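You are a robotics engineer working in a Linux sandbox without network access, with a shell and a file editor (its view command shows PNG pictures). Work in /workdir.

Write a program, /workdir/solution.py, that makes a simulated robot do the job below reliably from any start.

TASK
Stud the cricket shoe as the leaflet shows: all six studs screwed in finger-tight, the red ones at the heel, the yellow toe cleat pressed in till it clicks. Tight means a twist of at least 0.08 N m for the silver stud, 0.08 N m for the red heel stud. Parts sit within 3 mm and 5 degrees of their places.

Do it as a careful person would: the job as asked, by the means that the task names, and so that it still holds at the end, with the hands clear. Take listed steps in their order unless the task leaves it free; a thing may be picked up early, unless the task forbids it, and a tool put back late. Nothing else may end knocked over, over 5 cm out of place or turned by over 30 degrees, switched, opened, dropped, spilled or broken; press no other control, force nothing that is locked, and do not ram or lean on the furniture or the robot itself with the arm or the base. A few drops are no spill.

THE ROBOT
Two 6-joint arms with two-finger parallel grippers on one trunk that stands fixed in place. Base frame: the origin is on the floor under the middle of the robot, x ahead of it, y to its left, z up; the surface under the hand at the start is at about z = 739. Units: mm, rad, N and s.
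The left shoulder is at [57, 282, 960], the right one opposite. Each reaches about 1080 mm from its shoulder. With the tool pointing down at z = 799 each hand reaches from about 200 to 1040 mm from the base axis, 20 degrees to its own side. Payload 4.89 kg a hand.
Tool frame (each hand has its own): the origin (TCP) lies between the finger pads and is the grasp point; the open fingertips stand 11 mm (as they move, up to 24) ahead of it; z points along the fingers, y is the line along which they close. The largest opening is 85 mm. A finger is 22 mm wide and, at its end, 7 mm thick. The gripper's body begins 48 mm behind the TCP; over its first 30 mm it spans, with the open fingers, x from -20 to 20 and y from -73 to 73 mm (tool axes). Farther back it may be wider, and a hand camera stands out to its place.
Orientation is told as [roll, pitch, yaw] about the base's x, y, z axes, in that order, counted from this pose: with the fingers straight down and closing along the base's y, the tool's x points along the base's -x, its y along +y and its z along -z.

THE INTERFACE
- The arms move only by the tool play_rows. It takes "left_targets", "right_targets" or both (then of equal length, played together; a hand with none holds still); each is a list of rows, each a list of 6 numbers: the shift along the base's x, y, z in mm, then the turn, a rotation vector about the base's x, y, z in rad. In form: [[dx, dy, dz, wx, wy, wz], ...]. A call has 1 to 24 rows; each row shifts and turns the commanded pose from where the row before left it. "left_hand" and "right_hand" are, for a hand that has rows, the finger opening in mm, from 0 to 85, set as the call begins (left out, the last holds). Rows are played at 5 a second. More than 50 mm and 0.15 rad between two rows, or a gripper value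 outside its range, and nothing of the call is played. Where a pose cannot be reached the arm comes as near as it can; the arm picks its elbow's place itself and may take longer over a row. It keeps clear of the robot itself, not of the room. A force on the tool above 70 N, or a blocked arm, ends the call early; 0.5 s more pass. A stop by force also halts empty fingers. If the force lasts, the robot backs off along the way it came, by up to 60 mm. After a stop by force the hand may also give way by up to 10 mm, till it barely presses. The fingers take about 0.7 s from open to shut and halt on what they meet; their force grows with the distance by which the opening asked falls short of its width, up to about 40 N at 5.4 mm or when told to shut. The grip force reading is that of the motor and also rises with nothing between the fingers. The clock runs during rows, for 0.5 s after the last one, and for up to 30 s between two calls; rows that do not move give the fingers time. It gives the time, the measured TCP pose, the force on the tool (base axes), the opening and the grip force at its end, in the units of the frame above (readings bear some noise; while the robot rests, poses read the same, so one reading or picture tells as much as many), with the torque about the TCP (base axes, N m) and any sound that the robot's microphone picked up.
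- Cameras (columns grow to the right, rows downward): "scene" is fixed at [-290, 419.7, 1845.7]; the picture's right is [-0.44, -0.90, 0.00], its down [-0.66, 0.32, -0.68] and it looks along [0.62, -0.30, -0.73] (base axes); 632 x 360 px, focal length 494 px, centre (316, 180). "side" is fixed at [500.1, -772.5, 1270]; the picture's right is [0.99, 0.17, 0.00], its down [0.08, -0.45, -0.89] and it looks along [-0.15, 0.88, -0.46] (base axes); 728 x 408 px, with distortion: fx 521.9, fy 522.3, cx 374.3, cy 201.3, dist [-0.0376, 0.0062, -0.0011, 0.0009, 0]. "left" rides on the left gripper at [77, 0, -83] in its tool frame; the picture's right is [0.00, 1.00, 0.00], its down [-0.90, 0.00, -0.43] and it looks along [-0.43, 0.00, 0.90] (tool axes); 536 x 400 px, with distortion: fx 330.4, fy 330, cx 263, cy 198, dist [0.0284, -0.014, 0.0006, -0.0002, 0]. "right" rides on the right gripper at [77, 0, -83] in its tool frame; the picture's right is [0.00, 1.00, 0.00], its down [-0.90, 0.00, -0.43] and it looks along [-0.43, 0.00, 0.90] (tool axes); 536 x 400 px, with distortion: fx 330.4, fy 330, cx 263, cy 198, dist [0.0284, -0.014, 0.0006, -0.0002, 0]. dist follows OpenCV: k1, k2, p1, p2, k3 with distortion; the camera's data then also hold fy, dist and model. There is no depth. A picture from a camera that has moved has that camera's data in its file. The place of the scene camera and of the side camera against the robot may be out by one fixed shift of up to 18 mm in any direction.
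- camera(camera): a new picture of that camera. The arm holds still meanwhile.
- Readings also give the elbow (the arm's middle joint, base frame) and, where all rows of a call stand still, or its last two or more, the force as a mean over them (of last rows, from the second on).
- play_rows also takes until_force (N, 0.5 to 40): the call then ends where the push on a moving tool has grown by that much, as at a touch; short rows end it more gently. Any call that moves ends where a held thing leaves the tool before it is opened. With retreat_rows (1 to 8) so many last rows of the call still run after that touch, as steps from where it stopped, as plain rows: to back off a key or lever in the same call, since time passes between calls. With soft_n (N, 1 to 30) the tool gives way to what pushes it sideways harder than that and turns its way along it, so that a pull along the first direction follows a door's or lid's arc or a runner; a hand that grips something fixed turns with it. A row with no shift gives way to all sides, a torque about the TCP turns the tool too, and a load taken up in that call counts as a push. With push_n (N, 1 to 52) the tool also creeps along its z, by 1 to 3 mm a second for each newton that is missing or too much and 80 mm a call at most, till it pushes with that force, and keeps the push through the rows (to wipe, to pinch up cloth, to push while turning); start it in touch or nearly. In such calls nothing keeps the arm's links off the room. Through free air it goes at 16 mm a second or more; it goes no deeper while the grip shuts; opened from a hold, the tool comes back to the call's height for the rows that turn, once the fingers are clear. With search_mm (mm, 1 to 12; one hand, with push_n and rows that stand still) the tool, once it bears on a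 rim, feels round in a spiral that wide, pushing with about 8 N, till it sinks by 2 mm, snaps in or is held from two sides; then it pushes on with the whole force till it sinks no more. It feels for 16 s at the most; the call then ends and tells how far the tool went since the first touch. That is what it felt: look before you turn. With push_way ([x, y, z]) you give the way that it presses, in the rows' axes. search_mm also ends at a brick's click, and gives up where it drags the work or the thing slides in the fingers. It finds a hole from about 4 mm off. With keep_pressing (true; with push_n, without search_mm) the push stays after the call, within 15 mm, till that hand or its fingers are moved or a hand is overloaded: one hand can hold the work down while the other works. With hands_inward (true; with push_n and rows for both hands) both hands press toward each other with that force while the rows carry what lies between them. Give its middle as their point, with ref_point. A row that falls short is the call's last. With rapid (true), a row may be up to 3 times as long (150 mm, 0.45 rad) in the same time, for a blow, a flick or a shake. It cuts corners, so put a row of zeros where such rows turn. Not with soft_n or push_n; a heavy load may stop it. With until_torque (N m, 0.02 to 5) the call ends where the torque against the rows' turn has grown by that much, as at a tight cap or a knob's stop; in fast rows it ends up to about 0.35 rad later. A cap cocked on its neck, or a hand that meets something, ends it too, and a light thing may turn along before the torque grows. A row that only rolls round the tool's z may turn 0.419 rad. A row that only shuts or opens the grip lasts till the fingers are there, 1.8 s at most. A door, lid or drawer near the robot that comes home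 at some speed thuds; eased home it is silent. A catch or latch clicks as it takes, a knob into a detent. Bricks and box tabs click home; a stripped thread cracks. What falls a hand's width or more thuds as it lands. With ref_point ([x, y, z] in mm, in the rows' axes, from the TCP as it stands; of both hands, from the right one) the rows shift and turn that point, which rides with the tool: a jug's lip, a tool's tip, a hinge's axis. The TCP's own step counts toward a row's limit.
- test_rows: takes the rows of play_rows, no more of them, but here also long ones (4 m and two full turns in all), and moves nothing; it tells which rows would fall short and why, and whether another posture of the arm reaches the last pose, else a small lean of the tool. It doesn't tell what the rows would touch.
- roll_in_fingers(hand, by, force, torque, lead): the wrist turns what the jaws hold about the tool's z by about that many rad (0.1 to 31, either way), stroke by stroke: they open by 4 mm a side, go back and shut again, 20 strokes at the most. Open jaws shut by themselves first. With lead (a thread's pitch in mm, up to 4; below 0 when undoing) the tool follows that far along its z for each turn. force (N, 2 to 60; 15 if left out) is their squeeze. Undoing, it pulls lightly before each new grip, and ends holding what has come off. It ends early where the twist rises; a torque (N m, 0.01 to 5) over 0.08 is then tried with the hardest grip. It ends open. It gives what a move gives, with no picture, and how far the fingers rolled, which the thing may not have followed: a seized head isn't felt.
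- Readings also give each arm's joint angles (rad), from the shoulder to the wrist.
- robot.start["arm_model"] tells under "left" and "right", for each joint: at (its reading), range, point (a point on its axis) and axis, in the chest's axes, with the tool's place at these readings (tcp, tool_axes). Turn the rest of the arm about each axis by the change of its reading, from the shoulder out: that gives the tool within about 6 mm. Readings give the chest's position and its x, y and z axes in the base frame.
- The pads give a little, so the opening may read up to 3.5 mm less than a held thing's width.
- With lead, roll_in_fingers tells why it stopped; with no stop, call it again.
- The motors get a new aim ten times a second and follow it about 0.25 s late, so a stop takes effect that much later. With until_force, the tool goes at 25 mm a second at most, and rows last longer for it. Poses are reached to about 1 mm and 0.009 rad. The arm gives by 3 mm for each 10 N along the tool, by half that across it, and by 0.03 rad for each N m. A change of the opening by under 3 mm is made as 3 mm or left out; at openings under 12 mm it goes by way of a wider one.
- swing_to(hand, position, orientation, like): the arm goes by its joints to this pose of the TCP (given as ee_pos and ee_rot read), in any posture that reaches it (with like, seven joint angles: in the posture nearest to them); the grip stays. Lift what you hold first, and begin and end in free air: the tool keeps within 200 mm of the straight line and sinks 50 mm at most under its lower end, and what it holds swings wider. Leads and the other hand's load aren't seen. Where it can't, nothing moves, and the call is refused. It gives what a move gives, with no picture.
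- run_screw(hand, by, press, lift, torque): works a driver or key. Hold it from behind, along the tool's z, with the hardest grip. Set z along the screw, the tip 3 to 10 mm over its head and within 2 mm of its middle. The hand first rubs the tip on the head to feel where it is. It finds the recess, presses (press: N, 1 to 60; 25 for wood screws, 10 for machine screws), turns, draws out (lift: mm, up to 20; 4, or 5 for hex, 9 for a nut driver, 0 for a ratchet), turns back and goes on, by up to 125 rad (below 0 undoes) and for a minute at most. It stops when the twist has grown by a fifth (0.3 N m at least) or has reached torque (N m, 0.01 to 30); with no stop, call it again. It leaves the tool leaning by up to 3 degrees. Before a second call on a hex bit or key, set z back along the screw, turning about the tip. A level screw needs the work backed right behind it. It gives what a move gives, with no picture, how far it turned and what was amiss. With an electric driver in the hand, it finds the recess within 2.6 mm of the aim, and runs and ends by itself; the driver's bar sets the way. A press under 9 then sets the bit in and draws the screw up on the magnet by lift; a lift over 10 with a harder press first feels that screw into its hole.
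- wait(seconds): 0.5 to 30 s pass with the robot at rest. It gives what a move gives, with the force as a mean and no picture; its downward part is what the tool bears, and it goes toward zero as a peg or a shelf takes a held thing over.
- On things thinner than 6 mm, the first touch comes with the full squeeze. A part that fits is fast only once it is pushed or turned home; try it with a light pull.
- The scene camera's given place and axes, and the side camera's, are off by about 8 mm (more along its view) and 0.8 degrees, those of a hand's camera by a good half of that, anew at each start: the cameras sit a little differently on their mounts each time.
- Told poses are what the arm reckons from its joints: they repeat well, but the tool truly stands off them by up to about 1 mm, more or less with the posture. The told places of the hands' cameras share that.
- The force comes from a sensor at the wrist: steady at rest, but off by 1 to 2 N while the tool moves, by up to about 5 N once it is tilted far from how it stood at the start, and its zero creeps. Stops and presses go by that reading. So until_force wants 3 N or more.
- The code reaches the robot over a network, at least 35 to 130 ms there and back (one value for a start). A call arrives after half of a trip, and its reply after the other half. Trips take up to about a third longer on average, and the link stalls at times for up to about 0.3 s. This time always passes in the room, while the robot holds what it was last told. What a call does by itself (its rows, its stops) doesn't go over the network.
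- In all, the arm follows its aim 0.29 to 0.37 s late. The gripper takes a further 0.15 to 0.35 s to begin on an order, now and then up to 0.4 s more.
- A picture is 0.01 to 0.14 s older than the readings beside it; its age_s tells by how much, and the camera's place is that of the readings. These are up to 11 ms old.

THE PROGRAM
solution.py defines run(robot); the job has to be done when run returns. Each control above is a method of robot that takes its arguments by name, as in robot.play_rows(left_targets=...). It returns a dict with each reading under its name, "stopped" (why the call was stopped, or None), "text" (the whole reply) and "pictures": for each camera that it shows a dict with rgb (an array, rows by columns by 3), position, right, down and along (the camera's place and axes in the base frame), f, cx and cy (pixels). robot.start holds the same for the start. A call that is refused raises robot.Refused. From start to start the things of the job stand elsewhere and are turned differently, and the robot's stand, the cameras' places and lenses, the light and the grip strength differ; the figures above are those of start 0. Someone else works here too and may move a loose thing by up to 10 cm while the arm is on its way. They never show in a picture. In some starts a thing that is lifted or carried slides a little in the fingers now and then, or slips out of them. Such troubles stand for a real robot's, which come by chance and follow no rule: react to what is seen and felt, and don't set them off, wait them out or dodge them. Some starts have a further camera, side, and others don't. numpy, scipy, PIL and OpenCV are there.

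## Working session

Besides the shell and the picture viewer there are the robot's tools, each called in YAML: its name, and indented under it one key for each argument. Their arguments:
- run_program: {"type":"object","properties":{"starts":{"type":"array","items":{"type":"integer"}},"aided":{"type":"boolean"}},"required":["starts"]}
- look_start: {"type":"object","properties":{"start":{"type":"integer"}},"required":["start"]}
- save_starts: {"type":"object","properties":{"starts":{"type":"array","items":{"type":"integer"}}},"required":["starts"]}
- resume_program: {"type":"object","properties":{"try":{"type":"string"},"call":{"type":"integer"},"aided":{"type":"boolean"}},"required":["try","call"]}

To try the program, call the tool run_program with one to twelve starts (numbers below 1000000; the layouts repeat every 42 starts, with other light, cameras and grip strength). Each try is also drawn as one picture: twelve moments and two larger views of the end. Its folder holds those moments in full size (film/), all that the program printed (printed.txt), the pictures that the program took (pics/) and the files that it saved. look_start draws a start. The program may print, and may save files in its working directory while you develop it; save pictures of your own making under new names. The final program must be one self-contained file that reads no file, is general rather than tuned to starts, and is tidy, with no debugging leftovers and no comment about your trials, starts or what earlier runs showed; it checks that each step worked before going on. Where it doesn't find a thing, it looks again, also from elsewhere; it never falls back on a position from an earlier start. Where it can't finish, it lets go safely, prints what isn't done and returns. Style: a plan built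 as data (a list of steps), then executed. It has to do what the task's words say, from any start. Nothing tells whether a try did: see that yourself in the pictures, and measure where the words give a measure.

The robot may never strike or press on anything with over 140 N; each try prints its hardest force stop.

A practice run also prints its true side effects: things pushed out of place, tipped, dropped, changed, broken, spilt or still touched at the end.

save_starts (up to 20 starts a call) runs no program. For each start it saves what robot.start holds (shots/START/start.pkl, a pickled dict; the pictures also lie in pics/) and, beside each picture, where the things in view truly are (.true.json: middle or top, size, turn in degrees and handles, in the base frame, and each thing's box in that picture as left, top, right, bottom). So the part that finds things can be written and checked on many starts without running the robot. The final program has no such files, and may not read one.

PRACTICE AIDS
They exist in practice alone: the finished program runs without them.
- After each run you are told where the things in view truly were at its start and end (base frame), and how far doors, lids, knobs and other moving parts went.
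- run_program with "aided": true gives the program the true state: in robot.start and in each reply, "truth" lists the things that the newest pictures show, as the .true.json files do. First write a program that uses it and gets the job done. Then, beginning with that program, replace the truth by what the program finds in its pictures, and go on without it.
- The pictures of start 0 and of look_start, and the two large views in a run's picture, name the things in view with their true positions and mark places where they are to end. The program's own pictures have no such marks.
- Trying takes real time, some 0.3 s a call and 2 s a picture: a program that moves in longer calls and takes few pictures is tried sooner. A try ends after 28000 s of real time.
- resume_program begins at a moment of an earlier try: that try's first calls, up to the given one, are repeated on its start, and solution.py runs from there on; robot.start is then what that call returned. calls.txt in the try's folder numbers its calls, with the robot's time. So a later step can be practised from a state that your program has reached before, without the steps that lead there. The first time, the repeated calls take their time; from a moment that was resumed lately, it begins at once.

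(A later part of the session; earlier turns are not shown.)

```bash
cd /workdir && cat src/h_job.py src/z_run.py
```

```text
# ---------------------------------------------------------------- the job

# Overviews of the table: what to look at and from where, in the shoe's frame.
OVERVIEWS = {
    "left": [((0, -140, 10), (0, -220, 430)), ((-240, -130, 10), (-240, -150, 430)),
             ((-220, -110, 10), (-520, -110, 410))],
    "right": [((200, -90, 10), (480, -90, 410)), ((230, -90, 10), (230, -110, 430)),
              ((20, -130, 10), (40, -300, 420))],
}
# Places under, behind and far beside the shoe, of which the overviews show little.
HIDING_PLACES = [(-35, -15, 20), (60, 0, 10), (-165, 0, 10), (130, 70, 10), (-150, 80, 10), (0, 85, 10),
                 (-370, -170, 10), (370, -200, 10)]


class Job:
    def __init__(self, robot):
        self.body, self.world = Body(robot), World()
        self.arms = {side: Arm(self.body, self.world, side) for side in ("left", "right")}
        self.arm = self.arms["left"]    # the working arm
        self.overviews = {}             # arm: its views of the table as it was at first
        self.pick = None                # how the part in the hand was taken
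        self.fastening = None           # the Screwing or Pressing of the part that was set in last
        self.is_part_lost = False
        self.unsearched = []            # places that are still to be looked at from close by

    def use(self, arm):
        """Makes one arm the working one and gets the other out of its way."""
        self.arms[OTHER[arm.side]].park()
        self.arm = arm
        return arm

    # Looking.

    def find_shoe(self):
        """Looks for the shoe with a hand's camera, where other pictures hint at it and then all over."""
        hints = [spot_shoe(View(picture)) for picture in self.body.robot.start["pictures"].values()]
        places = [place_of(hint)[:2] for hint in hints if hint is not None][:1]
        for (x, y), arm in product(places + list(product((620, 850, 450), (0, -250, 250))), self.arms.values()):
            tools, sight = arm.viewpoints(np.array([x, y, ROUGH_TABLE_Z + SOCKET_HEIGHT]), (380, 460))
            if len(tools):
                self.world.shoe = spot_shoe(self.use(arm).look_from(tools, arm.effort(tools) + 8 * sight[:, 2])[1])
                if self.world.shoe is not None:
                    return
        raise Trouble("the shoe is not to be seen")

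    def calibrate_hand(self, arm):
        """Views the sockets with the hand held in ways that differ as much as they can."""
        sole = place_of(self.world.shoe) + UP * SOCKET_HEIGHT
        tools, sight = arm.viewpoints(sole, (280, 340, 420))
        cost = 2.5 * sight[:, 2] + norm(place_of(tools @ CAMERA_MOUNT) - sole) / 300
        views, novelty = [], np.full((3, len(tools)), [[1.6], [0.7], [0.6]])
        for _ in range(4):
            best, view = arm.look_from(tools, cost + 0.08 * arm.effort(tools) - (1, 2, 1.5) @ novelty)
            views.append(view)
            novelty = np.minimum(novelty, [norm(way - way[best]) for way in (tools[:, :3, 1], tools[:, :3, 2], sight)])
        arm.mount_error, arm.shoe = calibrate(views, self.world.shoe)
        self.world.shoe = arm.shoe
        return views

    def survey(self, side):
        """Calibrates a hand's camera and takes overviews of that hand's half of the table."""
        arm = self.use(self.arms[side])
        views = self.calibrate_hand(arm)
        for spot, eye in apply(arm.shoe, OVERVIEWS[side]):
            tools, _ = arm.viewpoints(spot, (420, 470, 530))
            if len(tools):
                cost = norm(place_of(tools @ CAMERA_MOUNT) - eye) / 80 - np.abs(tools[:, :3, 1] @ arm.shoe[:3, 0])
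                views.append(arm.look_from(tools, cost + 0.1 * arm.effort(tools))[1])
        arm.table_colour = table_chroma(views, arm.shoe)
        self.overviews[arm] = [interpret(view, arm.table_colour, arm.shoe) for view in views]

    def map_table(self):
        world, views = self.world, sum(self.overviews.values(), [])
        world.blocks = find_blocks(views, world.shoe)
        world.clutter, world.table_edge = map_clutter(views, world)
        world.parts = spot_parts(views, world)

    def search(self, kind):
        """Takes the overviews again; forgets the parts that have gone and notes those that are new."""
        world, views = self.world, []
        for arm in (self.arm, self.arms[OTHER[self.arm.side]]):
            self.use(arm).park()
            arm.grip(WIDEST_OPENING)
            for earlier in self.overviews[arm]:
                arm.travel(earlier.tool)
                views.append(interpret(arm.look(), arm.table_colour, arm.shoe))
        first_views, spots = sum(self.overviews.values(), []), part_like_spots(views, world, 0.15)
        world.parts = [part for part in world.parts
                       if any(spot.kind == part.kind and spot.is_at(part) for spot in spots)]
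        world.note(spot_newcomers(views, first_views, world, 0.2) + spot_parts(views, world))
        self.is_part_lost, self.unsearched = False, []
        for faint in (spot_newcomers(views, first_views, world, 0.08), spot_parts(views, world, 0.12)):
            self.unsearched += [spot.centre for spot in faint if spot.kind == kind and not world.knows(spot)][:2]
        self.unsearched += list(apply(world.shoe, HIDING_PLACES))

    def look_for(self, kind, place):
        """Looks from close by for the colours of parts around a place, and for the shape of one right there."""
        world, views = self.world, self.close_views(place)
        world.note(spots_around(views, world, place, 85))
        frame, match = fit_part(views, kind, place, world.table_z)
        if match > LEAST_MATCH:
            world.note([Part(kind, frame)])

    def close_views(self, target, count=3):
        """Close views of a place from directions that lie well apart, by the hand that sees it better."""
        options = []
        for arm in self.arms.values():
            tools, sight = arm.viewpoints(target, (165, 215, 280, 360), steepest=1.3)
            cost = norm(place_of(tools @ CAMERA_MOUNT) - target) / 60 + np.interp(-sight[:, 2], (0, 0.6, 1), (12, 2, 0))
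            if len(tools) >= count:
                overall = np.sort(cost)[:40].mean() + 10 / len(tools) - (arm is self.arm)
                options.append((overall, arm, tools, sight, cost))
        if not options:
            raise Trouble("no hand can get a close view")
        _, arm, tools, sight, cost = min(options, key=lambda option: option[0])
        views = []
        for _ in range(count):
            best, view = self.use(arm).look_from(tools, cost + 0.3 * arm.effort(tools))
            views.append(interpret(view, arm.table_colour, arm.shoe))
            cost = cost + 12 * np.maximum(0.5 - norm(sight - sight[best]), 0)
        return views

    def choose_part(self, kind):
        world = self.world
        is_missing = all(part.kind != kind or part.failures > 3 for part in world.parts)
        if self.is_part_lost or is_missing and not self.unsearched:
            self.search(kind)
        elif is_missing:
            self.look_for(kind, self.unsearched.pop(0))
        parts = [part for part in world.parts if part.kind == kind]
        if not parts:
            raise Trouble(f"no loose {kind} part is to be seen")
        return min(parts, key=lambda part: (part.failures, not part.left_at, -world.room(part.centre + UP * 25, part)))

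    def measure(self, part):
        """Finds from close by how a loose part lies."""
        world, views = self.world, self.close_views(part.centre)
        spots = [spot for spot in spots_around(views, world, part.centre, 140)
                 if spot.kind == part.kind and not world.knows(spot, part)]
        near = [spot for spot in spots if norm(spot.centre - part.centre) < 20]
        frame, match = fit_part(views, part.kind, (near + [part])[0].centre, world.table_z)
        if match > LEAST_MATCH:
            part.frame = at_rest(Part(part.kind, frame))
            return
        world.empty_places.append(part.centre)
        world.parts.remove(part)
        if not near:
            world.note(spot for spot in spots[:1] if fit_part(views, spot.kind, spot.centre, world.table_z)[1] > 0.18)
        raise Trouble(f"no {part.kind} part is where one was seen")

    # Handling a part.

    def take(self, pick, part):
        arm, grasp = self.use(pick.arm), pick.grasp
        arm.grip(pick.opening)
        arm.travel(backed(grasp.tool))
        shift, match = track(arm.look(), part, 4.0)
        if match < LEAST_TRACK and part.failures:
            shift = np.zeros(3)     # it is hidden from here, so go by the close views
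        elif match < LEAST_TRACK or norm(shift) > 3:
            raise Trouble(f"the {part.kind} part is not seen in front of the fingers")
        goal = shifted(grasp.tool, shift)
        if arm.come_down(goal):
            if norm(place_of(arm.tool) - place_of(goal)) > 3:
                raise Trouble("the fingers met something beside the part")
            arm.glide(shifted(arm.aim, UP * 0.6))
        hold = np.linalg.inv(grasp.carried) @ grasp.rested
        hold[:3:2, 3] = within(arm.tool, part.centre + shift)[::2]
        if arm.grip(0) < EMPTY:
            arm.grip(pick.opening)
            raise Trouble(f"the fingers missed the {part.kind} part")
        self.world.parts.remove(part)
        part.frame, arm.load, self.pick = hold, part, pick
        arm.withdraw()

    def check_load(self):
        """Looks how the part sits between the fingers; gives the view and whether it is about as planned."""
        arm, load = self.arm, self.arm.load
        view = arm.look()
        if arm.opening < EMPTY:
            raise Trouble(f"the {load.kind} part has slipped out of the fingers")
        shift, match = track(view, Part(load.kind, arm.tool @ load.frame), 5.0)
        if match > LEAST_TRACK:     # one view gives no depth, but parts slide mostly along the fingers
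            load.frame = shifted(load.frame, shift @ arm.tool[:3, :3] * (0.35, 1, 2.2))
        return view, match > LEAST_MATCH and norm(shift) < 3.5

    def put_down(self, frame):
        """Puts the held part on the table so that it lies at a frame."""
        arm = self.arm
        arm.travel(backed(frame @ np.linalg.inv(arm.load.frame)))
        self.check_load()
        arm.come_down(frame @ np.linalg.inv(arm.load.frame), beyond=5)
        self.world.parts.append(arm.load)
        arm.load.left_at += (frame,)
        arm.release()

    def push_out(self, part, sweep):
        """Pushes a part that the fingers can't get around along the table."""
        if not sweep:
            raise Trouble(f"no hand can get at the {part.kind} part")
        arm = self.use(sweep.arm)
        arm.grip(0)
        arm.travel(backed(sweep.start))
        if arm.come_down(sweep.start):
            raise Trouble("the fingers met something beside the part")
        arm.glide(shifted(arm.aim, sweep.shift), 2.0, until_force=6)
        arm.glide(shifted(arm.aim, -2 * unit(sweep.shift)))
        arm.withdraw()
        arm.grip(STROKE_OPENING)
        self.world.parts = [other for other in self.world.parts if norm(other.centre - part.centre) > 50]
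        self.is_part_lost = True

    def offer(self, socket, yaw):
        """Sets the held part's stem in a socket with a light push. Gives the place of the socket's mouth."""
        arm = self.arm
        mouth, axes = socket_mouth(arm.shoe, socket), turn(UP * yaw) @ self.pick.grasp.carried[:3, :3]

        def over(place):
            return pose(place + UP * WAIST - axes @ arm.load.centre, axes)

        lookouts = shifted(over(mouth), UP * 22 - np.outer((14, 7, 0), axes[:, 0] * (1, 1, 0)))
        arm.travel(lookouts[solve_arm(arm.side, lookouts)[2].argmax()])
        view, sits_well = self.check_load()
        if not sits_well and arm.load.failures < 3:
            raise Trouble(f"the {arm.load.kind} part does not sit straight in the fingers")
        free, pixel = arm.reading("force")[2], socket_pixel(view, mouth, 4)
        if pixel is not None:
            eye = place_of(view.frame)
            mouth = eye + view.rays(pixel)[0] * norm(mouth - eye)
        arm.come_down(over(mouth), beyond=7)
        while arm.reading("force")[2] - free < 1.5:
            if arm.aim[2, 3] < over(mouth)[2, 3] - 9:
                raise Trouble("the part did not touch its socket")
            arm.glide(shifted(arm.aim, -0.7 * UP))
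        return mouth

    def free_hand(self):
        """Gets the working hand into free air, and a loose part that it still holds onto the table."""
        arm = self.arm
        if arm.load in self.world.fitted.values():
            arm.release()
        if arm.opening < EMPTY:
            self.is_part_lost |= arm.load is not None
            arm.load = None
        if arm.is_down:
            arm.withdraw()
        if arm.opening < EMPTY:
            arm.grip(STROKE_OPENING)
        if arm.load:
            self.put_down(resting_place(self.world, self.pick, place_of(arm.tool)))

    def pick_for_fitting(self, planner, part):
        """Takes a part with a hold that suits its socket, after as many moves on the table as that needs."""
        for _ in range(5):
            self.measure(part)
            pick = planner.fitting_pick(part, part.frame)
            if pick:
                return self.take(pick, part)
            move = planner.next_move(part)
            if not move:
                self.push_out(part, planner.sweep(part))
                raise Trouble(f"the {part.kind} part had to be pushed out of a corner first")
            self.take(move.pick, part)
            self.put_down(move.frame)
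        raise Trouble(f"the {part.kind} part will not stand")

    # Fitting a part.

    def set_in(self, kind, socket):
        self.free_hand()
        planner, part = Planner(self.world, list(self.arms.values()), socket, kind), self.choose_part(kind)
        try:
            self.pick_for_fitting(planner, part)
            stroke = planner.strokes[self.arm, self.pick.grasp.lean]
            mouth = self.offer(socket, stroke.start)
            if SHAPES[kind].threaded:
                self.fastening = Screwing(self.arm, mouth, stroke.span, self.pick.grasp.carried[2, 3])
            else:
                self.fastening = Pressing(self.arm, mouth)
            self.fastening.begin()
        except Trouble:
            part.failures += 1
            raise
        self.world.fitted[socket] = part

    def fasten(self):
        self.fastening.finish()

    def inspect(self, socket):
        """Looks whether the part sits right down on its socket."""
        part, view = self.world.fitted[socket], self.arm.look()
        for _ in range(3):
            seated = pose(socket_mouth(self.arm.shoe, socket) + UP * SEATED, part.frame[:3, :3])
            shift, match = track(view, Part(part.kind, seated), 5.0)
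            if match > LEAST_TRACK and norm(shift) < 2.5:
                return
            view = self.close_views(place_of(seated) + UP * 10, 2)[-1]
        raise Trouble(f"the {part.kind} part is not seen in its place")

    def clear_hands(self):
        self.free_hand()
        self.use(self.arm).park()


# ---------------------------------------------------------------- the plan

Step = namedtuple("Step", "what action arguments tries")
LEAFLET = [("silver", "far ball"), ("silver", "far front"), ("silver", "near ball"), ("silver", "near front"),
           ("red", "far heel"), ("red", "near heel"), ("yellow", "toe")]


def build_plan():
    plan = [Step("find the shoe", Job.find_shoe, (), 2),
            Step("survey with the left hand", Job.survey, ("left",), 4),
            Step("survey with the right hand", Job.survey, ("right",), 4),
            Step("map the table", Job.map_table, (), 1)]
    for kind, socket in LEAFLET:
        thing, fasten = ("stud", "tighten") if SHAPES[kind].threaded else ("cleat", "press home")
        plan += [Step(f"set a {kind} {thing} in the {socket} socket", Job.set_in, (kind, socket), 22),
                 Step(f"{fasten} the {socket} {thing}", Job.fasten, (), 3),
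                 Step(f"inspect the {socket} {thing}", Job.inspect, (socket,), 2)]
    return plan + [Step("clear the hands", Job.clear_hands, (), 4)]


def attempt(job, step):
    for _ in range(step.tries):
        try:
            step.action(job, *step.arguments)
            return True
        except (Trouble, ValueError) as trouble:    # a fit to pictures that show nothing raises the latter
            print(f"Trying to {step.what}: {trouble}.")
    return False


def run(robot):
    job, (*work, finish) = Job(robot), build_plan()
    while work and attempt(job, work[0]):
        work.pop(0)
    undone = work if attempt(job, finish) else work + [finish]
    print("Not done: " + "; ".join(step.what for step in undone) if undone else "The shoe is studded.")
```

```bash
cd /workdir && ls runs/048_start892247 runs/048_start892247/film; sed -n 660,735p runs/048_start892247/calls.txt | tr '\n' ';'; echo; cat dev/mont.py; cat dev/run9.py; cat dev/run5.py; cat dev/build.sh
```

```text
runs/048_start892247:
calls.txt
film
film.png
pics
printed.txt
solution.py

runs/048_start892247/film:
00_0s.png
01_58s.png
02_106s.png
03_172s.png
04_248s.png
05_397s.png
06_557s.png
07_828s.png
08_974s.png
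09_1209s.png
10_1413s.png
11_1708s.png
660 1486.2 s play_rows;661 1486.2 s camera;662 1491.8 s play_rows;663 1493.3 s play_rows;664 1493.3 s camera;665 1498.9 s play_rows;666 1502.2 s play_rows;667 1502.3 s camera;668 1505.5 s play_rows;669 1505.5 s camera;670 1511.2 s play_rows;671 1512.5 s play_rows;672 1512.6 s camera;673 1515.0 s play_rows;674 1515.0 s camera;675 1520.7 s play_rows;676 1520.8 s camera;677 1522.9 s play_rows;678 1523.0 s camera;679 1526.7 s play_rows;680 1526.8 s camera;681 1543.5 s play_rows;682 1545.2 s play_rows;683 1549.6 s play_rows;684 1549.6 s camera;685 1552.0 s play_rows;686 1554.9 s play_rows;687 1556.4 s play_rows;688 1558.3 s play_rows;689 1560.0 s play_rows;690 1560.1 s camera;691 1562.5 s play_rows;692 1565.8 s play_rows;693 1567.1 s play_rows;694 1569.0 s play_rows;695 1572.4 s play_rows;696 1572.5 s camera;697 1574.7 s play_rows;698 1574.7 s camera;699 1576.8 s play_rows;700 1576.9 s camera;701 1583.8 s play_rows;702 1585.7 s play_rows;703 1590.0 s play_rows;704 1590.0 s camera;705 1592.5 s play_rows;706 1595.6 s play_rows;707 1596.9 s play_rows;708 1598.8 s play_rows;709 1609.0 s play_rows;710 1609.0 s camera;711 1610.8 s play_rows;712 1614.7 s play_rows;713 1615.8 s play_rows;714 1617.1 s play_rows;715 1618.6 s play_rows;716 1619.9 s play_rows;717 1621.8 s play_rows;718 1623.2 s play_rows;719 1624.3 s play_rows;720 1626.6 s play_rows;721 1628.6 s play_rows;722 1630.1 s play_rows;723 1631.6 s play_rows;724 1633.1 s play_rows;725 1634.7 s play_rows;726 1636.2 s play_rows;727 1637.7 s play_rows;728 1639.2 s play_rows;729 1640.7 s play_rows;730 1642.2 s play_rows;731 1643.7 s play_rows;732 1646.4 s play_rows;733 1648.3 s play_rows;734 1649.9 s play_rows;735 1651.2 s play_rows;
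import sys
from PIL import Image, ImageDraw
import argparse
ap=argparse.ArgumentParser(); ap.add_argument('out'); ap.add_argument('files',nargs='+'); ap.add_argument('-c',type=int,default=3); ap.add_argument('-s',type=float,default=1); ap.add_argument('-r',action='store_true'); ap.add_argument('--crop',default=None)
a=ap.parse_args()
ims=[]
for f in a.files:
    im=Image.open(f).convert('RGB')
    if a.crop: im=im.crop(eval(a.crop))
    if a.r: im=im.rotate(180)
    im=im.resize((int(im.width*a.s),int(im.height*a.s)),Image.LANCZOS)
    ImageDraw.Draw(im).text((2,2),f.replace('runs/','').replace('pics/','')[-30:],fill=(255,255,0))
    ims.append(im)
w=max(i.width for i in ims);h=max(i.height for i in ims)
c=min(a.c,len(ims))
o=Image.new('RGB',(w*c,h*((len(ims)+c-1)//c)))
for i,im in enumerate(ims): o.paste(im,((i%c)*w,(i//c)*h))
o.save(a.out)

import glob, json
def from_pics(d):
    V=[]
    for f in sorted(glob.glob(d+'/pics/*.png'),key=lambda f:int(f.split('/')[-1].split('_')[0]))[:24]:
        n,side=f.split('/')[-1][:-4].split('_')
        if int(n)==0: continue
        p=json.load(open(f[:-3]+'json')); p['rgb']=cv2.imread(f)[...,::-1]
        v=View(p,None,85.); v.tool=v.told@np.linalg.inv(CAMERA_MOUNT); v.side=side; V.append(v)
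    return V
def run(robot):
    d,done=('043_start271982',5) if robot.start['t']>2050 else ('042_start589281',3)
    V=from_pics('/workdir/runs/'+d); job=Job(robot); w=job.world; w.shoe=spot_shoe(V[0]); k=1
    for side in('left','right'):
        a=job.arms[side]; vs=V[k:k+7]; k+=7
        a.mount_error,a.shoe=calibrate(vs[:4],w.shoe); w.shoe=a.shoe
        for v in vs: v.frame=v.told@a.mount_error
        a.table_colour=table_chroma(vs,a.shoe); job.overviews[a]=[interpret(v,a.table_colour,a.shoe) for v in vs]
    job.map_table()
    for kind,socket in LEAFLET[:done]: w.fitted[socket]=Part(kind,pose(socket_mouth(w.shoe,socket)+UP*SEATED))
    job.is_part_lost=True; plan=build_plan()
    try:
        for step in plan[4+3*done:][:3]+plan[-1:]:
            if not attempt(job,step._replace(tries=min(step.tries,10))): print("gave up"); break
    finally: dump(job)

_fit=Job.set_in
def _f(job,kind,socket):
    say("=====",socket,job.body.readings["t"]); return _fit(job,kind,socket)
Job.set_in=_f
_take=Job.take
def _t(job,pick,part):
    truth_near(job,part.centre); g=pick.grasp
    say("PICK",pick.arm.side,"lean %.0f put lean %.0f to tilt %.0f cost %.1f open %.0f"%(np.degrees(np.arccos(-g.tool[2,2].clip(-1,1))),np.degrees(g.lean),np.degrees(Part("",g.rested).tilt),pick.cost,pick.opening),within(job.world.shoe,part.centre)); _take(job,pick,part)
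Job.take=_t
_offer=Job.offer
def _o(job,socket,yaw):
    arm=job.arm; m=_offer(job,socket,yaw); say("OFFER socket shift",m-socket_mouth(arm.shoe,socket),"tip",apply(arm.tool@arm.load.frame,[-UP*WAIST])[0]-m,"pulled",place_of(arm.tool)-place_of(arm.aim)); truth_near(job,m); return m
Job.offer=_o
_init=Job.__init__
def _i(job,robot): _init(job,robot); LOGJOB.append(job)
Job.__init__=_i; LOGJOB=[]
_print=print
def print(*a,**k):
    if "file" in k: return _print(*a,**k)
    say("PRINT",*a); SEEN.append(a)
    if len(SEEN)<5 or not a[0].startswith("Trying"): _print(a[0].replace("Trying to set a ","").replace("; the commanded pose is now the measured one","")[:130])
SEEN=[]
_run=run
def run(robot):
    try: _run(robot)
    finally: dump(LOGJOB[0])
_check=Job.check_load
def _c(job):
    try: return _check(job)
    finally: truth_near(job,place_of(job.arm.tool))
Job.check_load=_c
_search=Job.search
def _s(job,kind):
    say("SEARCH from",within(job.world.shoe,place_of(job.arm.tool))); old=list(job.world.parts); _search(job,kind)
    say("FOUND",[(p.kind,within(job.world.shoe,p.centre).round().tolist()) for p in job.world.parts if p not in old])
Job.search=_s
_twist=Screwing.twist
def _w(s):
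    r=_twist(s); say("TWIST", round(r, 2), "after", round(s.turned, 2)); return r
Screwing.twist=_w
#!/bin/sh
# usage: build.sh [dev run file]
cd /workdir
cat src/[a-y]_*.py > dev/core.py
if [ -n "$1" ]; then cat dev/core.py dev/hooks.py "$@" > solution.py; else cat dev/core.py src/z_run.py > solution.py; fi
```

```bash
cd /workdir && cat src/a_base.py src/b_world.py
```

```text
"""Stud a cricket shoe: screw in four silver and two red studs, then press in the toe cleat.

Everything is found with the hand cameras, which are first calibrated on the shoe's sockets.
A part that lies on its side is stood up before it is fitted. Lengths are in mm, angles in
rad, and a pose is a 4 x 4 matrix in the base frame.
"""
import heapq
from collections import namedtuple
from dataclasses import dataclass
from functools import lru_cache
from itertools import combinations, permutations, product

import cv2
import numpy as np
from scipy import ndimage
from scipy.optimize import least_squares
from scipy.spatial.transform import Rotation

# ---------------------------------------------------------------- shapes of the things

# The shoe's frame lies on the table under the middle of the sockets, with x toward the toe.
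SOCKETS = {
    "near ball": (6.99, -29.44), "far ball": (6.41, 31.45),
    "near front": (54.91, -27.0), "far front": (54.38, 26.93),
    "near heel": (-109.87, -23.63), "far heel": (-110.33, 22.34),
    "toe": (97.52, -0.64),
}
SOCKET_HEIGHT = 172.0
SOCKET_POINTS = np.array([(*xy, SOCKET_HEIGHT) for xy in SOCKETS.values()])
SHANK_PATCH = (-51.0, 1.0)
# Along the shoe: x, half the width at the sole, half the width at the underside, height of that.
SHOE_SECTIONS = np.array([(-155, 10, 8, 42), (-145, 26, 14, 42), (-125, 40, 28, 54), (-100, 44, 36, 58),
                          (-45, 44, 34, 58), (-20, 47, 26, 58), (0, 50, 22, 67), (40, 53, 20, 89),
                          (80, 46, 20, 103), (105, 31, 18, 112), (122, 12, 8, 120)], float)
SHOE_WELT = 138.0       # height from which the shoe has its full width
STAND_POST = -94.0      # its place along the shoe
STAND_PLATE = ((-65.5, 0.0), (160.0, 100.0, 11.0))
PLATE_BOLTS = [(x, y, 13.0) for x in (-65.0, 65.0) for y in (-36.0, 36.0)]
BLOCK_LENGTHS, BLOCK_WIDTH, BLOCK_HEIGHT = (175.0, 130.0), 44.0, 18.0
TALLEST_THING, LEAFLET_SLOPE = 275.0, 2.1
ROUGH_TABLE_Z = 739.0

# A part is a stack of pieces, each (from, to, radius there, radius here), measured from the
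# tip of its stem. A stud's third piece is six-sided, with that radius at its corners.
Shape = namedtuple("Shape", "pieces threaded resting_tilts")
STUD_BASE = [(0, 5.5, 2.3, 2.3), (5.5, 7, 8.85, 8.85), (7, 16, 8.66, 8.66)]
SHAPES = {
    "silver": Shape(np.array(STUD_BASE + [(16, 19.3, 6.8, 5)]), True, np.radians([0, 37, 99, 127, 180])),
    "red": Shape(np.array(STUD_BASE + [(16, 24.3, 6.7, 4.7)]), True, np.radians([0, 37, 99, 113, 180])),
    "yellow": Shape(np.array([(0, 5, 2.4, 2.4), (5, 14.8, 7.3, 7.3), (14.8, 18, 7.3, 4.9)]), False,
                    np.radians([0, 43, 90, 126, 180])),
}
WAIST = 11.5        # from the tip of a part's stem to where it is held

TIP = 24.3          # fingertips ahead of the TCP when the jaws are nearly shut
PAD = 11.0          # half the width of a finger pad
WIDEST_OPENING = 85.0
EMPTY = 12.0        # jaws that shut further than this hold no part
UP = np.array([0.0, 0.0, 1.0])
FINGERS_DOWN = np.diag([-1.0, 1.0, -1.0])


class Trouble(Exception):
    """A step did not go as planned; it may be tried again."""


# ---------------------------------------------------------------- geometry

def norm(v):
    return np.linalg.norm(v, axis=-1)


def unit(v):
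    return v / np.maximum(norm(v), 1e-9)[..., None]


def dot(a, b):
    return np.sum(a * b, axis=-1)


def wrap(angle, period=2 * np.pi):
    return (angle + period / 2) % period - period / 2


def ramp(value, none, full):
    return np.clip((value - none) / (full - none), 0, 1)


def heading(angle):
    return np.stack([np.cos(angle), np.sin(angle), np.zeros_like(angle)], axis=-1)


def grid(*axes):
    """All combinations of the axes' values, one to a row."""
    return np.stack(np.meshgrid(*axes, indexing="ij"), axis=-1).reshape(-1, len(axes)).astype(float)


def square(half, step):
    """Rows and columns of level points around the origin."""
    offsets = np.arange(-half, half + step / 2, step)
    return grid(offsets, offsets, [0]).reshape(len(offsets), len(offsets), 3)


def turn(vector):
    vector = np.array(vector, float)
    return Rotation.from_rotvec(vector.reshape(-1, 3)).as_matrix().reshape(vector.shape + (3,))


def turn_between(start, end):
    """Rotation vectors, in base axes, that take poses `start` to poses `end`."""
    return Rotation.from_matrix(end[..., :3, :3] @ np.swapaxes(start[..., :3, :3], -1, -2)).as_rotvec()


def swing(start, end):
    """The smallest rotation vector that takes one direction to another."""
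    axis = np.cross(start, end)
    return unit(axis) * np.arctan2(norm(axis), dot(start, end))[..., None]


def pose(position=(0, 0, 0), axes=np.eye(3)):
    position = np.asarray(position, float)
    result = np.zeros(np.broadcast_shapes(position.shape[:-1], axes.shape[:-2]) + (4, 4))
    result[..., :3, :3], result[..., :3, 3], result[..., 3, 3] = axes, position, 1
    return result


def yawed(position, yaw):
    return pose(position, turn(np.multiply.outer(yaw, UP)))


def shifted(frame, by):
    return pose(frame[..., :3, 3] + by, frame[..., :3, :3])


def place_of(frame):
    return frame[..., :3, 3]


def apply(frame, points):
    """Points (n x 3) of a frame, or of each of many frames, in the frame's parent."""
    return np.asarray(points, float) @ np.swapaxes(frame[..., :3, :3], -1, -2) + frame[..., None, :3, 3]


def within(frame, points):
    """Points of the parent as seen in one frame."""
    return (points - frame[:3, 3]) @ frame[:3, :3]


def box_distance(frame, size, points):
    """Distance from points to a box that stands on its frame's origin."""
    excess = np.abs(within(frame, points) - UP * size[2] / 2) - np.asarray(size) / 2
    return norm(np.maximum(excess, 0)) + np.minimum(excess.max(axis=-1), 0)


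def outline_distance(frame, size, points):
    """The same as seen from above."""
    excess = np.abs(within(frame, points)[..., :2]) - np.asarray(size[:2]) / 2
    return norm(np.maximum(excess, 0)) + np.minimum(excess.max(axis=-1), 0)


# ---------------------------------------------------------------- the robot's own shape

ARM_BASE = np.array([60.0, -420.0, 960.0])      # of the right arm; the left is its mirror image
UPPER_ARM, FOREARM, WRIST_OFFSET, WRIST_LINK, TOOL_LENGTH = 425.0, 392.0, 134.0, 100.0, 242.0
JOINT_RANGE = np.array([(-2.0, 2.0), (-1.3, 1.85), (0.16, 2.7), (0.3, 4.3), (0.3, 2.53), (-2.98, 2.98)])
JOINT_RESERVE = np.array([0.1, 0.1, 0.12, 0.1, 0.03, 0.12])
LINK_RADII = np.array([60, 62, 70, 48, 48, 50, 75, 75, 62, 80], float)
TRUNK = [(pose((60, 0, 700)), (230, 1080, 100)), (pose((-35, 0, 700)), (80, 80, 700)),
         (pose((0, 0, 1380)), (200, 260, 200)),
         (pose((60, 420, 700)), (150, 150, 340)), (pose((60, -420, 700)), (150, 150, 340))]
CAMERA_MOUNT = pose((77.0, 0, -82.6), turn((0, -0.4445, 0)) @ turn((0, 0, np.pi / 2)))
# Straight edges of the wide open fingers that their camera sees against the background.
FINGER_EDGES = np.array([np.multiply(ends, (1, sign, 1)) for sign in (1, -1) for ends in (
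    [(-5, 42.6, 11.35), (5, 42.6, 11.35)], [(-11, 42.6, -14), (-11, 42.6, 2)], [(9.6, 44.2, 9.6), (9.6, 47.8, 9.6)])])


def mirror(side):
    return np.array([1.0, 1.0 if side == "right" else -1.0, 1.0])


def solve_arm(side, tools):
    """For tool poses: joint angles, centres of balls that cover the links, and reachability."""
    flip = mirror(side)
    x, z = tools[..., :3, 0] * flip, tools[..., :3, 2] * flip
    wrist = place_of(tools) * flip - TOOL_LENGTH * z - ARM_BASE
    radius = np.maximum(norm(wrist[..., :2]), WRIST_OFFSET)
    pan = np.arctan2(wrist[..., 1], wrist[..., 0]) - np.arcsin(WRIST_OFFSET / radius)
    ahead, aside = heading(pan), heading(pan + np.pi / 2)
    link = unit(np.cross(z, aside))
    bend = wrist - WRIST_LINK * link
    out, high = dot(bend, ahead), bend[..., 2]
    elbow = np.arccos(np.clip((out ** 2 + high ** 2 - UPPER_ARM ** 2 - FOREARM ** 2)
                              / (2 * UPPER_ARM * FOREARM), -1, 1))
    lift = np.arctan2(out, high) - np.arctan2(FOREARM * np.sin(elbow), UPPER_ARM + FOREARM * np.cos(elbow))
    joints = np.stack([pan, lift, elbow, lift + elbow + np.arctan2(link[..., 2], dot(link, ahead)),
                       np.arccos(np.clip(dot(z, aside), -1, 1)),
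                       np.arctan2(dot(np.cross(x, link), z), -dot(link, x))], axis=-1)
    knee = UPPER_ARM * (np.sin(lift)[..., None] * ahead + np.cos(lift)[..., None] * UP)
    end, offset = bend - 127 * aside, WRIST_OFFSET * aside
    balls = [wrist, bend] + [end + (knee - end) * t for t in (0, 0.25, 0.5, 0.75, 1)]
    balls += [knee + offset, knee / 2 + offset, offset]
    reachable = np.all((joints > JOINT_RANGE[:, 0]) & (joints < JOINT_RANGE[:, 1]), axis=-1) & (radius > 220)
    return joints, (np.stack(balls, axis=-2) + ARM_BASE) * flip, reachable


def hand_shape(opening):
    """Balls (x, y, z, radius) in the tool frame that cover the hand; the fingertips are points."""
    half = opening / 2
    tip = TIP - np.interp(opening, (18, 30, 50, 85), (0, 0.8, 3.3, 13.3))
    finger = [(x, half + y, tip - z, 0) for x, y, z in
              product(np.linspace(-PAD, PAD, 5), (0, 7), (0, 6, 13, 21, 30))]
    finger += [(x, half + 13.5, tip - z, 0) for x, z in product((-7.5, 0, 7.5), (5, 13, 21, 30))]
    finger += [(0, half + 8, tip - 48, 18), (0, half + 24, tip - 50, 12), (0, half / 2 + 43, -50, 13),
               (0, 60 + half / 6, -73, 13), (0, half / 2 + 10, -48, 21), (0, 22, -78, 26)]
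    body = [(0, 0, -122, 45), (0, 0, -155, 43), (0, 0, -195, 45), (-43, 0, -95, 24),
            (-43, 0, -113, 24), (81, 0, -102, 24), (55, 0, -118, 14)]
    return np.vstack([finger, np.multiply(finger, (1, -1, 1, 1)), body])


# ---------------------------------------------------------------- pictures

class View:
    """A picture together with its camera's lens and pose."""

    def __init__(self, picture, tool=None, opening=None):
        self.raw = np.asarray(picture["rgb"], np.uint8)
        self.lens = np.array([[picture["f"], 0, picture["cx"]],
                              [0, picture.get("fy", picture["f"]), picture["cy"]], [0, 0, 1]])
        self.distortion = np.array(picture.get("dist", np.zeros(5)), float)
        axes = np.array([picture["right"], picture["down"], picture["along"]], float).T
        self.told = pose(picture["position"], Rotation.from_matrix(axes).as_matrix())
        self.frame = self.told
        self.tool, self.opening = tool, opening

    @property
    def rgb(self):
        return np.float32(self.raw)

    def project(self, points):
        local = within(self.frame, points)
        depth = np.maximum(local[..., 2], 1.0)
        x, y = np.clip(local[..., 0] / depth, -1.3, 1.3), np.clip(local[..., 1] / depth, -1.3, 1.3)
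        k1, k2, p1, p2, k3 = self.distortion
        r2 = x * x + y * y
        gain = 1 + r2 * (k1 + r2 * (k2 + r2 * k3)) + 2 * (p1 * y + p2 * x)
        return np.stack([self.lens[0, 0] * (x * gain + p2 * r2) + self.lens[0, 2],
                         self.lens[1, 1] * (y * gain + p1 * r2) + self.lens[1, 2]], axis=-1)

    def rays(self, pixels):
        pixels = np.array(pixels, float).reshape(-1, 1, 2)
        flat = cv2.undistortPoints(pixels, self.lens, self.distortion).reshape(-1, 2)
        return unit(np.c_[flat, np.ones(len(flat))] @ self.frame[:3, :3].T)

    def on_level(self, pixels, z):
        rays, eye = self.rays(pixels), place_of(self.frame)
        return eye + rays * ((z - eye[2]) / np.minimum(rays[:, 2], -1e-3))[:, None]

    def sample(self, image, points):
        """Values of an image made from this picture at points (rows x columns x 3); 0 outside."""
        return cv2.remap(np.asarray(image, np.float32), self.project(points).astype(np.float32),
                         None, cv2.INTER_LINEAR)


# ---------------------------------------------------------------- what is in the way

class Field:
    """Distance to the filled cells of a grid."""

    def __init__(self, corner, step, filled):
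        self.corner, self.step = np.asarray(corner, float), step
        self.table = (ndimage.distance_transform_edt(~filled) * step).astype(np.float32)

    def __call__(self, points):
        cells = np.rint((points - self.corner) / self.step).astype(int)
        inside = np.clip(cells, 0, np.array(self.table.shape) - 1)
        above = np.maximum(cells[..., 2] - inside[..., 2], 0) * self.step
        return self.table[inside[..., 0], inside[..., 1], inside[..., 2]] + above


def shoe_field():
    x, y, z = np.ogrid[-260:230:2.5, -160:160:2.5, 0:280:2.5]
    wide, narrow, underside = (np.interp(x, SHOE_SECTIONS[:, 0], column, -1, -1) for column in SHOE_SECTIONS.T[1:])
    half_width = narrow + (wide - narrow) * np.sin(np.pi / 2 * ramp(z, underside, SHOE_WELT))
    filled = (np.abs(y) <= half_width) & (z >= underside) & (z <= SOCKET_HEIGHT - 4)
    post = (np.hypot(x - STAND_POST, y) < np.interp(z, (12, 26), (29, 18))) & (z < 70)
    return Field((-260, -160, 0), 2.5, filled | post)


@dataclass(eq=False)
class Part:
    """A stud or cleat. Its frame lies at its waist, with z toward the head and x across two flats."""
    kind: str
    frame: np.ndarray
    failures: int = 0
    left_at: tuple = ()     # the frames at which it has been put down

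    @property
    def centre(self):
        return place_of(self.frame)

    @property
    def axis(self):
        return self.frame[:3, 2]

    @property
    def tilt(self):
        return np.arccos(np.clip(self.axis[2], -1, 1))

    def is_at(self, other):
        return norm(self.centre - other.centre) < 14


class World:
    """What is known of the table and the things on it."""

    def __init__(self):
        self.shoe = None            # the shoe's frame
        self.shoe_field = shoe_field()
        self.clutter = None         # Field of the things that don't belong to the job
        self.table_edge = None      # a frame on the table's front edge, y pointing inward
        self.blocks = []            # (frame, size)
        self.parts = []             # loose studs and cleats
        self.fitted = {}            # socket name: part
        self.empty_places = []      # where a part seemed to be and a close look showed none
        self.caution = 1.0          # scales the margins that are kept to the things

    @property
    def table_z(self):
        return ROUGH_TABLE_Z + 15 if self.shoe is None else self.shoe[2, 3]

    def boxes(self):
        middle, size = STAND_PLATE
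        return [(self.shoe @ pose((*middle, 0)), size)] + self.blocks

    def knows(self, spot, skip=None):
        """Whether a spot in the pictures is one of the known loose parts."""
        return any(part is not skip and spot.is_at(part) for part in self.parts)

    def note(self, spots):
        """Takes spots for loose parts; those where nothing was found before count as doubtful."""
        for spot in spots:
            if not self.knows(spot):
                spot.failures = sum(norm(place - spot.centre) < 20 for place in self.empty_places)
< truncated lines 344-400 >
...between(starts, ends)], axis=-1)


def moved(start, rows):
    return pose(place_of(start) + rows[..., :3], turn(rows[..., 3:]) @ start[:3, :3])


def nearest_on(way, tool):
    """The pose on a way that lies nearest to a tool pose."""
    scale = np.repeat([1, 100], 3)
    rows, rests = rows_between(way[:-1], way[1:]) * scale, rows_between(way[:-1], tool) * scale
    done = rows * np.clip(dot(rests, rows) / (dot(rows, rows) + 1e-9), 0, 1)[:, None]
    row = norm(rests - done).argmin()
    return moved(way[row], done[row] / scale)


class Body:
    """The link to the robot, with its latest readings and what it has heard."""

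    def __init__(self, robot):
        self.robot, self.readings, self.sounds = robot, robot.start, ""

    def call(self, control, **arguments):
        try:
            reply = getattr(self.robot, control)(**arguments)
        except self.robot.Refused as refusal:
            raise Trouble(f"{control} was refused: {refusal}") from refusal
        if "left_ee_pos" in reply:
            self.readings = reply
        self.sounds += str(reply.get("heard", ""))
        return reply

    def tool(self, side):
        axes = Rotation.from_euler("xyz", self.readings[f"{side}_ee_rot"]).as_matrix() @ FINGERS_DOWN
        return pose(self.readings[f"{side}_ee_pos"], axes)


class Arm:
    def __init__(self, body, world, side):
        self.body, self.world, self.side = body, world, side
        self.mount_error = np.eye(4)    # where the camera truly sits, in its told frame
        self.shoe = None                # the shoe's frame as this arm reckons it
        self.table_colour = None        # as this hand's camera sees it
        self.aim = self.tool            # the commanded pose, from which the next row counts
        self.is_down = False            # whether the fingertips are down at the table or a socket
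        self.load = None                # the part between the fingers, in the tool's frame
        self.random = np.random.default_rng(1)

    @property
    def tool(self):
        return self.body.tool(self.side)

    @property
    def opening(self):
        return self.reading("gripper_width")

    def reading(self, name):
        return np.asarray(self.body.readings[f"{self.side}_{name}"], float)

    # What can be reached.

    def at_ease(self, tools):
        """Whether poses are reached with some travel left in every joint."""
        joints, _, reachable = solve_arm(self.side, tools)
        return reachable & np.all(np.abs(joints[..., None] - JOINT_RANGE).min(axis=-1) > JOINT_RESERVE, axis=-1)

    def effort(self, tools, start=None):
        """Roughly how many seconds the way to each pose takes."""
        start = self.tool if start is None else start
        change = solve_arm(self.side, tools)[0] - solve_arm(self.side, start)[0]
        return 0.2 * np.maximum(np.abs(change).max(axis=-1) / ROW_TURN,
                                norm(place_of(tools) - place_of(start)) / ROW_SHIFT)

    def room(self, tools, opening, skip=None, fingertips=True):
        """The least room that hand and arm have at each pose, once the other arm is parked."""
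        shape, reachable = hand_shape(opening), solve_arm(self.side, tools)[2]
        shape, result = shape if fingertips else shape[shape[:, 3] > 0], np.full(len(tools), -1e3)
        result[reachable] = self.rooms(shape, tools[reachable], rest_pose(OTHER[self.side]), skip).min(axis=1)
        return result

    def rooms_now(self, tools):
        """The rooms as things stand, with what the hand holds."""
        shape = hand_shape(self.opening)
        shape = np.vstack([shape, (*self.load.centre, 13)]) if self.load else shape
        return self.rooms(shape, tools, self.body.tool(OTHER[self.side]))

    def rooms(self, shape, tools, idle, skip=None):
        """For each pose, the room around each ball of a hand's shape and of the arm."""
        links = solve_arm(self.side, tools)[1]
        centres = np.concatenate([apply(tools, shape[:, :3]), links[:, :6]], axis=1)
        radii = np.r_[shape[:, 3], LINK_RADII[:6]]
        room = self.world.room(centres, skip) - radii
        over_table = centres[..., 2] - self.world.table_z - radii
        room = np.minimum(room, np.where(radii > 0, over_table - 0.12 * radii, (over_table + BRUSH + 0.9) * 30))
        bulky = radii > 20
        room[:, bulky] = np.minimum(room[:, bulky], self.room_to_robot(centres[:, bulky], links, idle) - radii[bulky])
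        return room

    def room_to_robot(self, centres, links, idle):
        """Distance from balls of the hand, followed by six of the arm, to the rest of the robot."""
        balls = np.vstack([solve_arm(OTHER[self.side], idle)[1], apply(idle, [(0, 0, -30), (0, 0, -120)])])
        room = (norm(centres[:, :, None] - balls) - np.r_[LINK_RADII, 80, 100] - 25).min(axis=2)
        for frame, size in TRUNK:
            room = np.minimum(room, box_distance(frame, size, centres) - 15)
        to_links = norm(centres[:, :, None] - links[:, None]) - LINK_RADII
        room = np.minimum(room, to_links[:, :, 9] - 10)
        room[:, :-3] = np.minimum(room[:, :-3], to_links[:, :-3, 8] - 5)
        room[:, :-6] = np.minimum(room[:, :-6], to_links[:, :-6, 3:6].min(axis=2))
        return room

    # Finding a way.

    def leg(self, start, end, needed):
        """Row poses of a straight way between two poses, slow where it is tight; None if it is blocked."""
        (lean0, spin0), (lean1, spin1) = lean_and_spin(start), lean_and_spin(end)
        short = wrap(spin1 - spin0)
        for spin in (short, short - np.copysign(2 * np.pi, short)):
            rows = int(np.ceil(max(norm(place_of(end) - place_of(start)) / ROW_SHIFT,
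                                   np.hypot(norm(lean1 - lean0), spin) / ROW_TURN, 1)))
            while True:
                t = np.linspace(0, 1, 3 * rows + 1)
                poses = pose(place_of(start) + np.outer(t, place_of(end) - place_of(start)),
                             leaning(lean0 + np.outer(t, lean1 - lean0), spin0 + t * spin))
                if norm(turn_between(poses[:-3:3], poses[3::3])).max() <= ROW_TURN + 0.005:
                    break
                rows += 1
            joints, _, reachable = solve_arm(self.side, poses)
            if np.all(reachable[1:-1]) and np.abs(np.diff(joints, axis=0)).max() < 0.3:
                rooms = self.rooms_now(poses[1:-1])
                if np.all(rooms >= needed(poses[1:-1])):
                    is_tight = np.r_[False, rooms.min(axis=1) < 16, False]
                    return list(poses[(np.arange(len(poses)) % 3 == 0) | is_tight][1:])
        return None

    def route(self, goal, margin):
        """Row poses of a free way to the goal, the quickest through scattered way points; or None."""
        start = self.aim
        ends = np.array([start, goal])
        at_ends = self.rooms_now(ends) - 1.5

        def needed(poses):
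            """The margin, or less near an end that lacks it; but no ball may be the first to touch."""
            gain = norm(place_of(poses)[:, None] - place_of(ends)) * margin / 180
            each = (at_ends + gain[..., None]).min(axis=1)
            return np.maximum(np.minimum(each.min(axis=1, keepdims=True), margin), np.minimum(each, -1))

        def free(poses):
            return poses[solve_arm(self.side, poses)[2] & np.all(self.rooms_now(poses) >= needed(poses), axis=1)]

        direct = self.leg(start, goal, needed)
        if direct and self.fall_risk(ends).max() < 1.5:
            return direct
        scattered = [self.way_points(start, goal), self.exits(start), self.exits(goal)]
        scattered += [self.low_points(start, goal)] if self.load else []
        nodes = np.concatenate([ends] + [free(points)[:70] for points in scattered])
        time = self.effort(nodes[:, None], nodes[None]) + 0.4
        time += norm(place_of(nodes)[:, None] - place_of(nodes)) / 400
        cost = time * (1 + np.add.outer(self.fall_risk(nodes), self.fall_risk(nodes)))
        ways, queue = {0: []}, [(cost[0, n] + time[n, 1], cost[0, n], n, 0) for n in range(1, len(nodes))]
        heapq.heapify(queue)
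        while queue:
            _, spent, node, previous = heapq.heappop(queue)
            leg = None if node in ways else self.leg(nodes[previous], nodes[node], needed)
            if leg and node == 1:
                return ways[previous] + leg
            if leg:
                ways[node] = ways[previous] + leg + leg[-1:]
                for following in set(range(len(nodes))) - set(ways):
                    total = spent + cost[node, following]
                    heapq.heappush(queue, (total + time[following, 1], total, following, node))
        return None

    def fall_risk(self, tools):
        """A weight for carrying a part high up or near the table's edge, where a fall would lose it."""
        if not self.load:
            return np.zeros(len(tools))
        _, inward, height = within(self.world.table_edge, place_of(tools @ self.load.frame)).T
        return 4 * ramp(height, 50, 200) + 10 * ramp(inward, 70, 0)

    def low_points(self, start, goal):
        points = self.way_points(start, goal)
        points[:, 2, 3] = min(start[2, 3], goal[2, 3]) + 12
        return pose(place_of(points), self.random.permutation(points)[:, :3, :3])

    def way_points(self, start, goal, count=240):
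        (lean0, spin0), (lean1, spin1) = lean_and_spin(start), lean_and_spin(goal)
        random = self.random
        t = np.clip(random.uniform(-0.5, 1.5, (count, 1)), 0, 1)
        wild = random.uniform(0, 1, (count, 1)) ** 2
        places = place_of(start) + t * (place_of(goal) - place_of(start))
        places += np.outer(random.uniform(0, 280, count), UP)
        places += wild * random.uniform((-260, -160, 0), (120, 160, 100), (count, 3))
        leans = (lean0 + t * (lean1 - lean0)) * (1 - wild)
        spins = np.where(t[:, 0] < 0.5, spin0, spin1) + wild[:, 0] * random.uniform(-1.5, 1.5, count)
        return pose(places, leaning(leans, spins))

    def exits(self, end):
        """Poses over, behind and around one end of a way."""
        straight = [way * far for way in (UP, -end[:3, 2]) for far in (50, 120, 200)]
        around = self.random.normal(30 * (UP - end[:3, 2]), 45, (20, 3))
        return shifted(end, np.vstack([straight, around]))

    # Moving.

    def follow(self, poses, **options):
        """Moves through poses, one to a row; tells whether a force or torque that was asked for stopped it."""
        for first in range(0, len(poses), 24):
            way = np.array([self.aim, *poses[first:first + 24]])
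            way[:, :3, 3] = place_of(way).round(1)      # the robot takes shifts in tenths of a mm
            options[f"{self.side}_targets"] = rows_between(way[:-1], way[1:]).tolist()
            stopped = self.body.call("play_rows", **options)["stopped"]
            if stopped:
                self.aim = nearest_on(way, self.tool) if "row's line" in stopped else self.tool
                if "asked" not in stopped:
                    raise Trouble(f"the {self.side} hand was stopped: {stopped}")
                return True
            self.aim = way[-1]
        return False

    def grip(self, opening):
        self.follow([self.aim], **{f"{self.side}_hand": float(opening)})
        return self.opening

    def travel(self, goal):
        way = next(filter(None, (self.route(goal, margin) for margin in (22, 16, 10, 5, 2))), None)
        if not way:
            raise Trouble(f"the {self.side} hand has no free way")
        self.follow(way + [goal])
        if norm(place_of(self.tool) - place_of(goal)) > 4:
            self.aim = self.tool
            raise Trouble(f"the {self.side} hand did not get to its aim")
        self.aim = moved(self.aim, 0.25 * rows_between(self.aim, self.tool))   # keeps the reckoning from drifting

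    def glide(self, goal, step=12.0, **options):
        """A straight move in rows of the given length."""
        row = rows_between(self.aim, goal)
        count = int(np.ceil(max(norm(row[:3]) / step, norm(row[3:]) / ROW_TURN, 1)))
        return self.follow([*moved(self.aim, np.outer(np.arange(1, count + 1) / count, row)), goal], **options)

    def come_down(self, goal, beyond=0.0):
        """Goes to just over a goal and feels its way down; tells whether it touched something."""
        self.is_down = True
        if self.glide(shifted(goal, UP * LIFT), until_force=6):
            raise Trouble(f"the {self.side} hand met something on its way in")
        return self.glide(shifted(goal, -UP * beyond), 0.8, until_force=3.5)

    def withdraw(self):
        self.follow([shifted(self.aim, UP * 2)] + [backed(self.aim, BACK_OFF * k / 3) for k in (0, 0, 1, 2, 3)])
        self.is_down = False

    def release(self):
        """Lets go of the part, notes where it was left, and backs off."""
        part = self.load
        self.grip(np.ptp(apply(part.frame, part_outline(part.kind))[:, 1]) + 9)
        self.load, part.frame = None, self.tool @ part.frame
        self.withdraw()

    def feel(self, point):
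        """The torque on the resting tool about the upright through a point, as a mean of some readings."""
        samples = []
        for _ in range(3):
            self.body.call("wait", seconds=0.5)
            lever = (place_of(self.tool) - point) / 1000
            samples.append(self.reading("torque")[2] + np.cross(lever, self.reading("mean force"))[2])
        return np.mean(samples)

    def look(self):
        view = View(self.body.call("camera", camera=self.side)["pictures"][self.side], self.tool, self.opening)
        view.frame = view.told @ self.mount_error
        return view

    def look_from(self, tools, cost):
        """Looks from one of the poses that cost least; gives its index and the view."""
        if not len(tools):
            raise Trouble(f"the {self.side} hand has nowhere to look from")
        best = np.argmin(cost + self.random.uniform(0, 0.15, len(tools)))
        self.travel(tools[best])
        return best, self.look()

    def park(self):
        if norm(place_of(self.tool) - place_of(rest_pose(self.side))) > 10:
            self.travel(rest_pose(self.side))

    def viewpoints(self, target, distances, steepest=0.9):
        """Free tool poses from which the camera sees the target, and the directions of view."""
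        slant, bearing, roll, distance = grid(np.arange(0.08, steepest, 0.19), np.arange(12) * np.pi / 6,
                                              np.arange(12) * np.pi / 6, distances).T
        axes = leaning(slant[:, None] * heading(bearing), roll)
        sight = axes[:, :, 2]
        cameras = pose(target - sight * distance[:, None], axes @ turn((-0.1, 0, 0)))
        tools = cameras @ np.linalg.inv(CAMERA_MOUNT)
        room = self.room(tools, self.opening)
        good = self.at_ease(tools) & self.world.in_sight(place_of(cameras), target)
        good &= room > (30 if np.sum(good & (room > 30)) > 60 else 15)
        return tools[good], sight[good]
```

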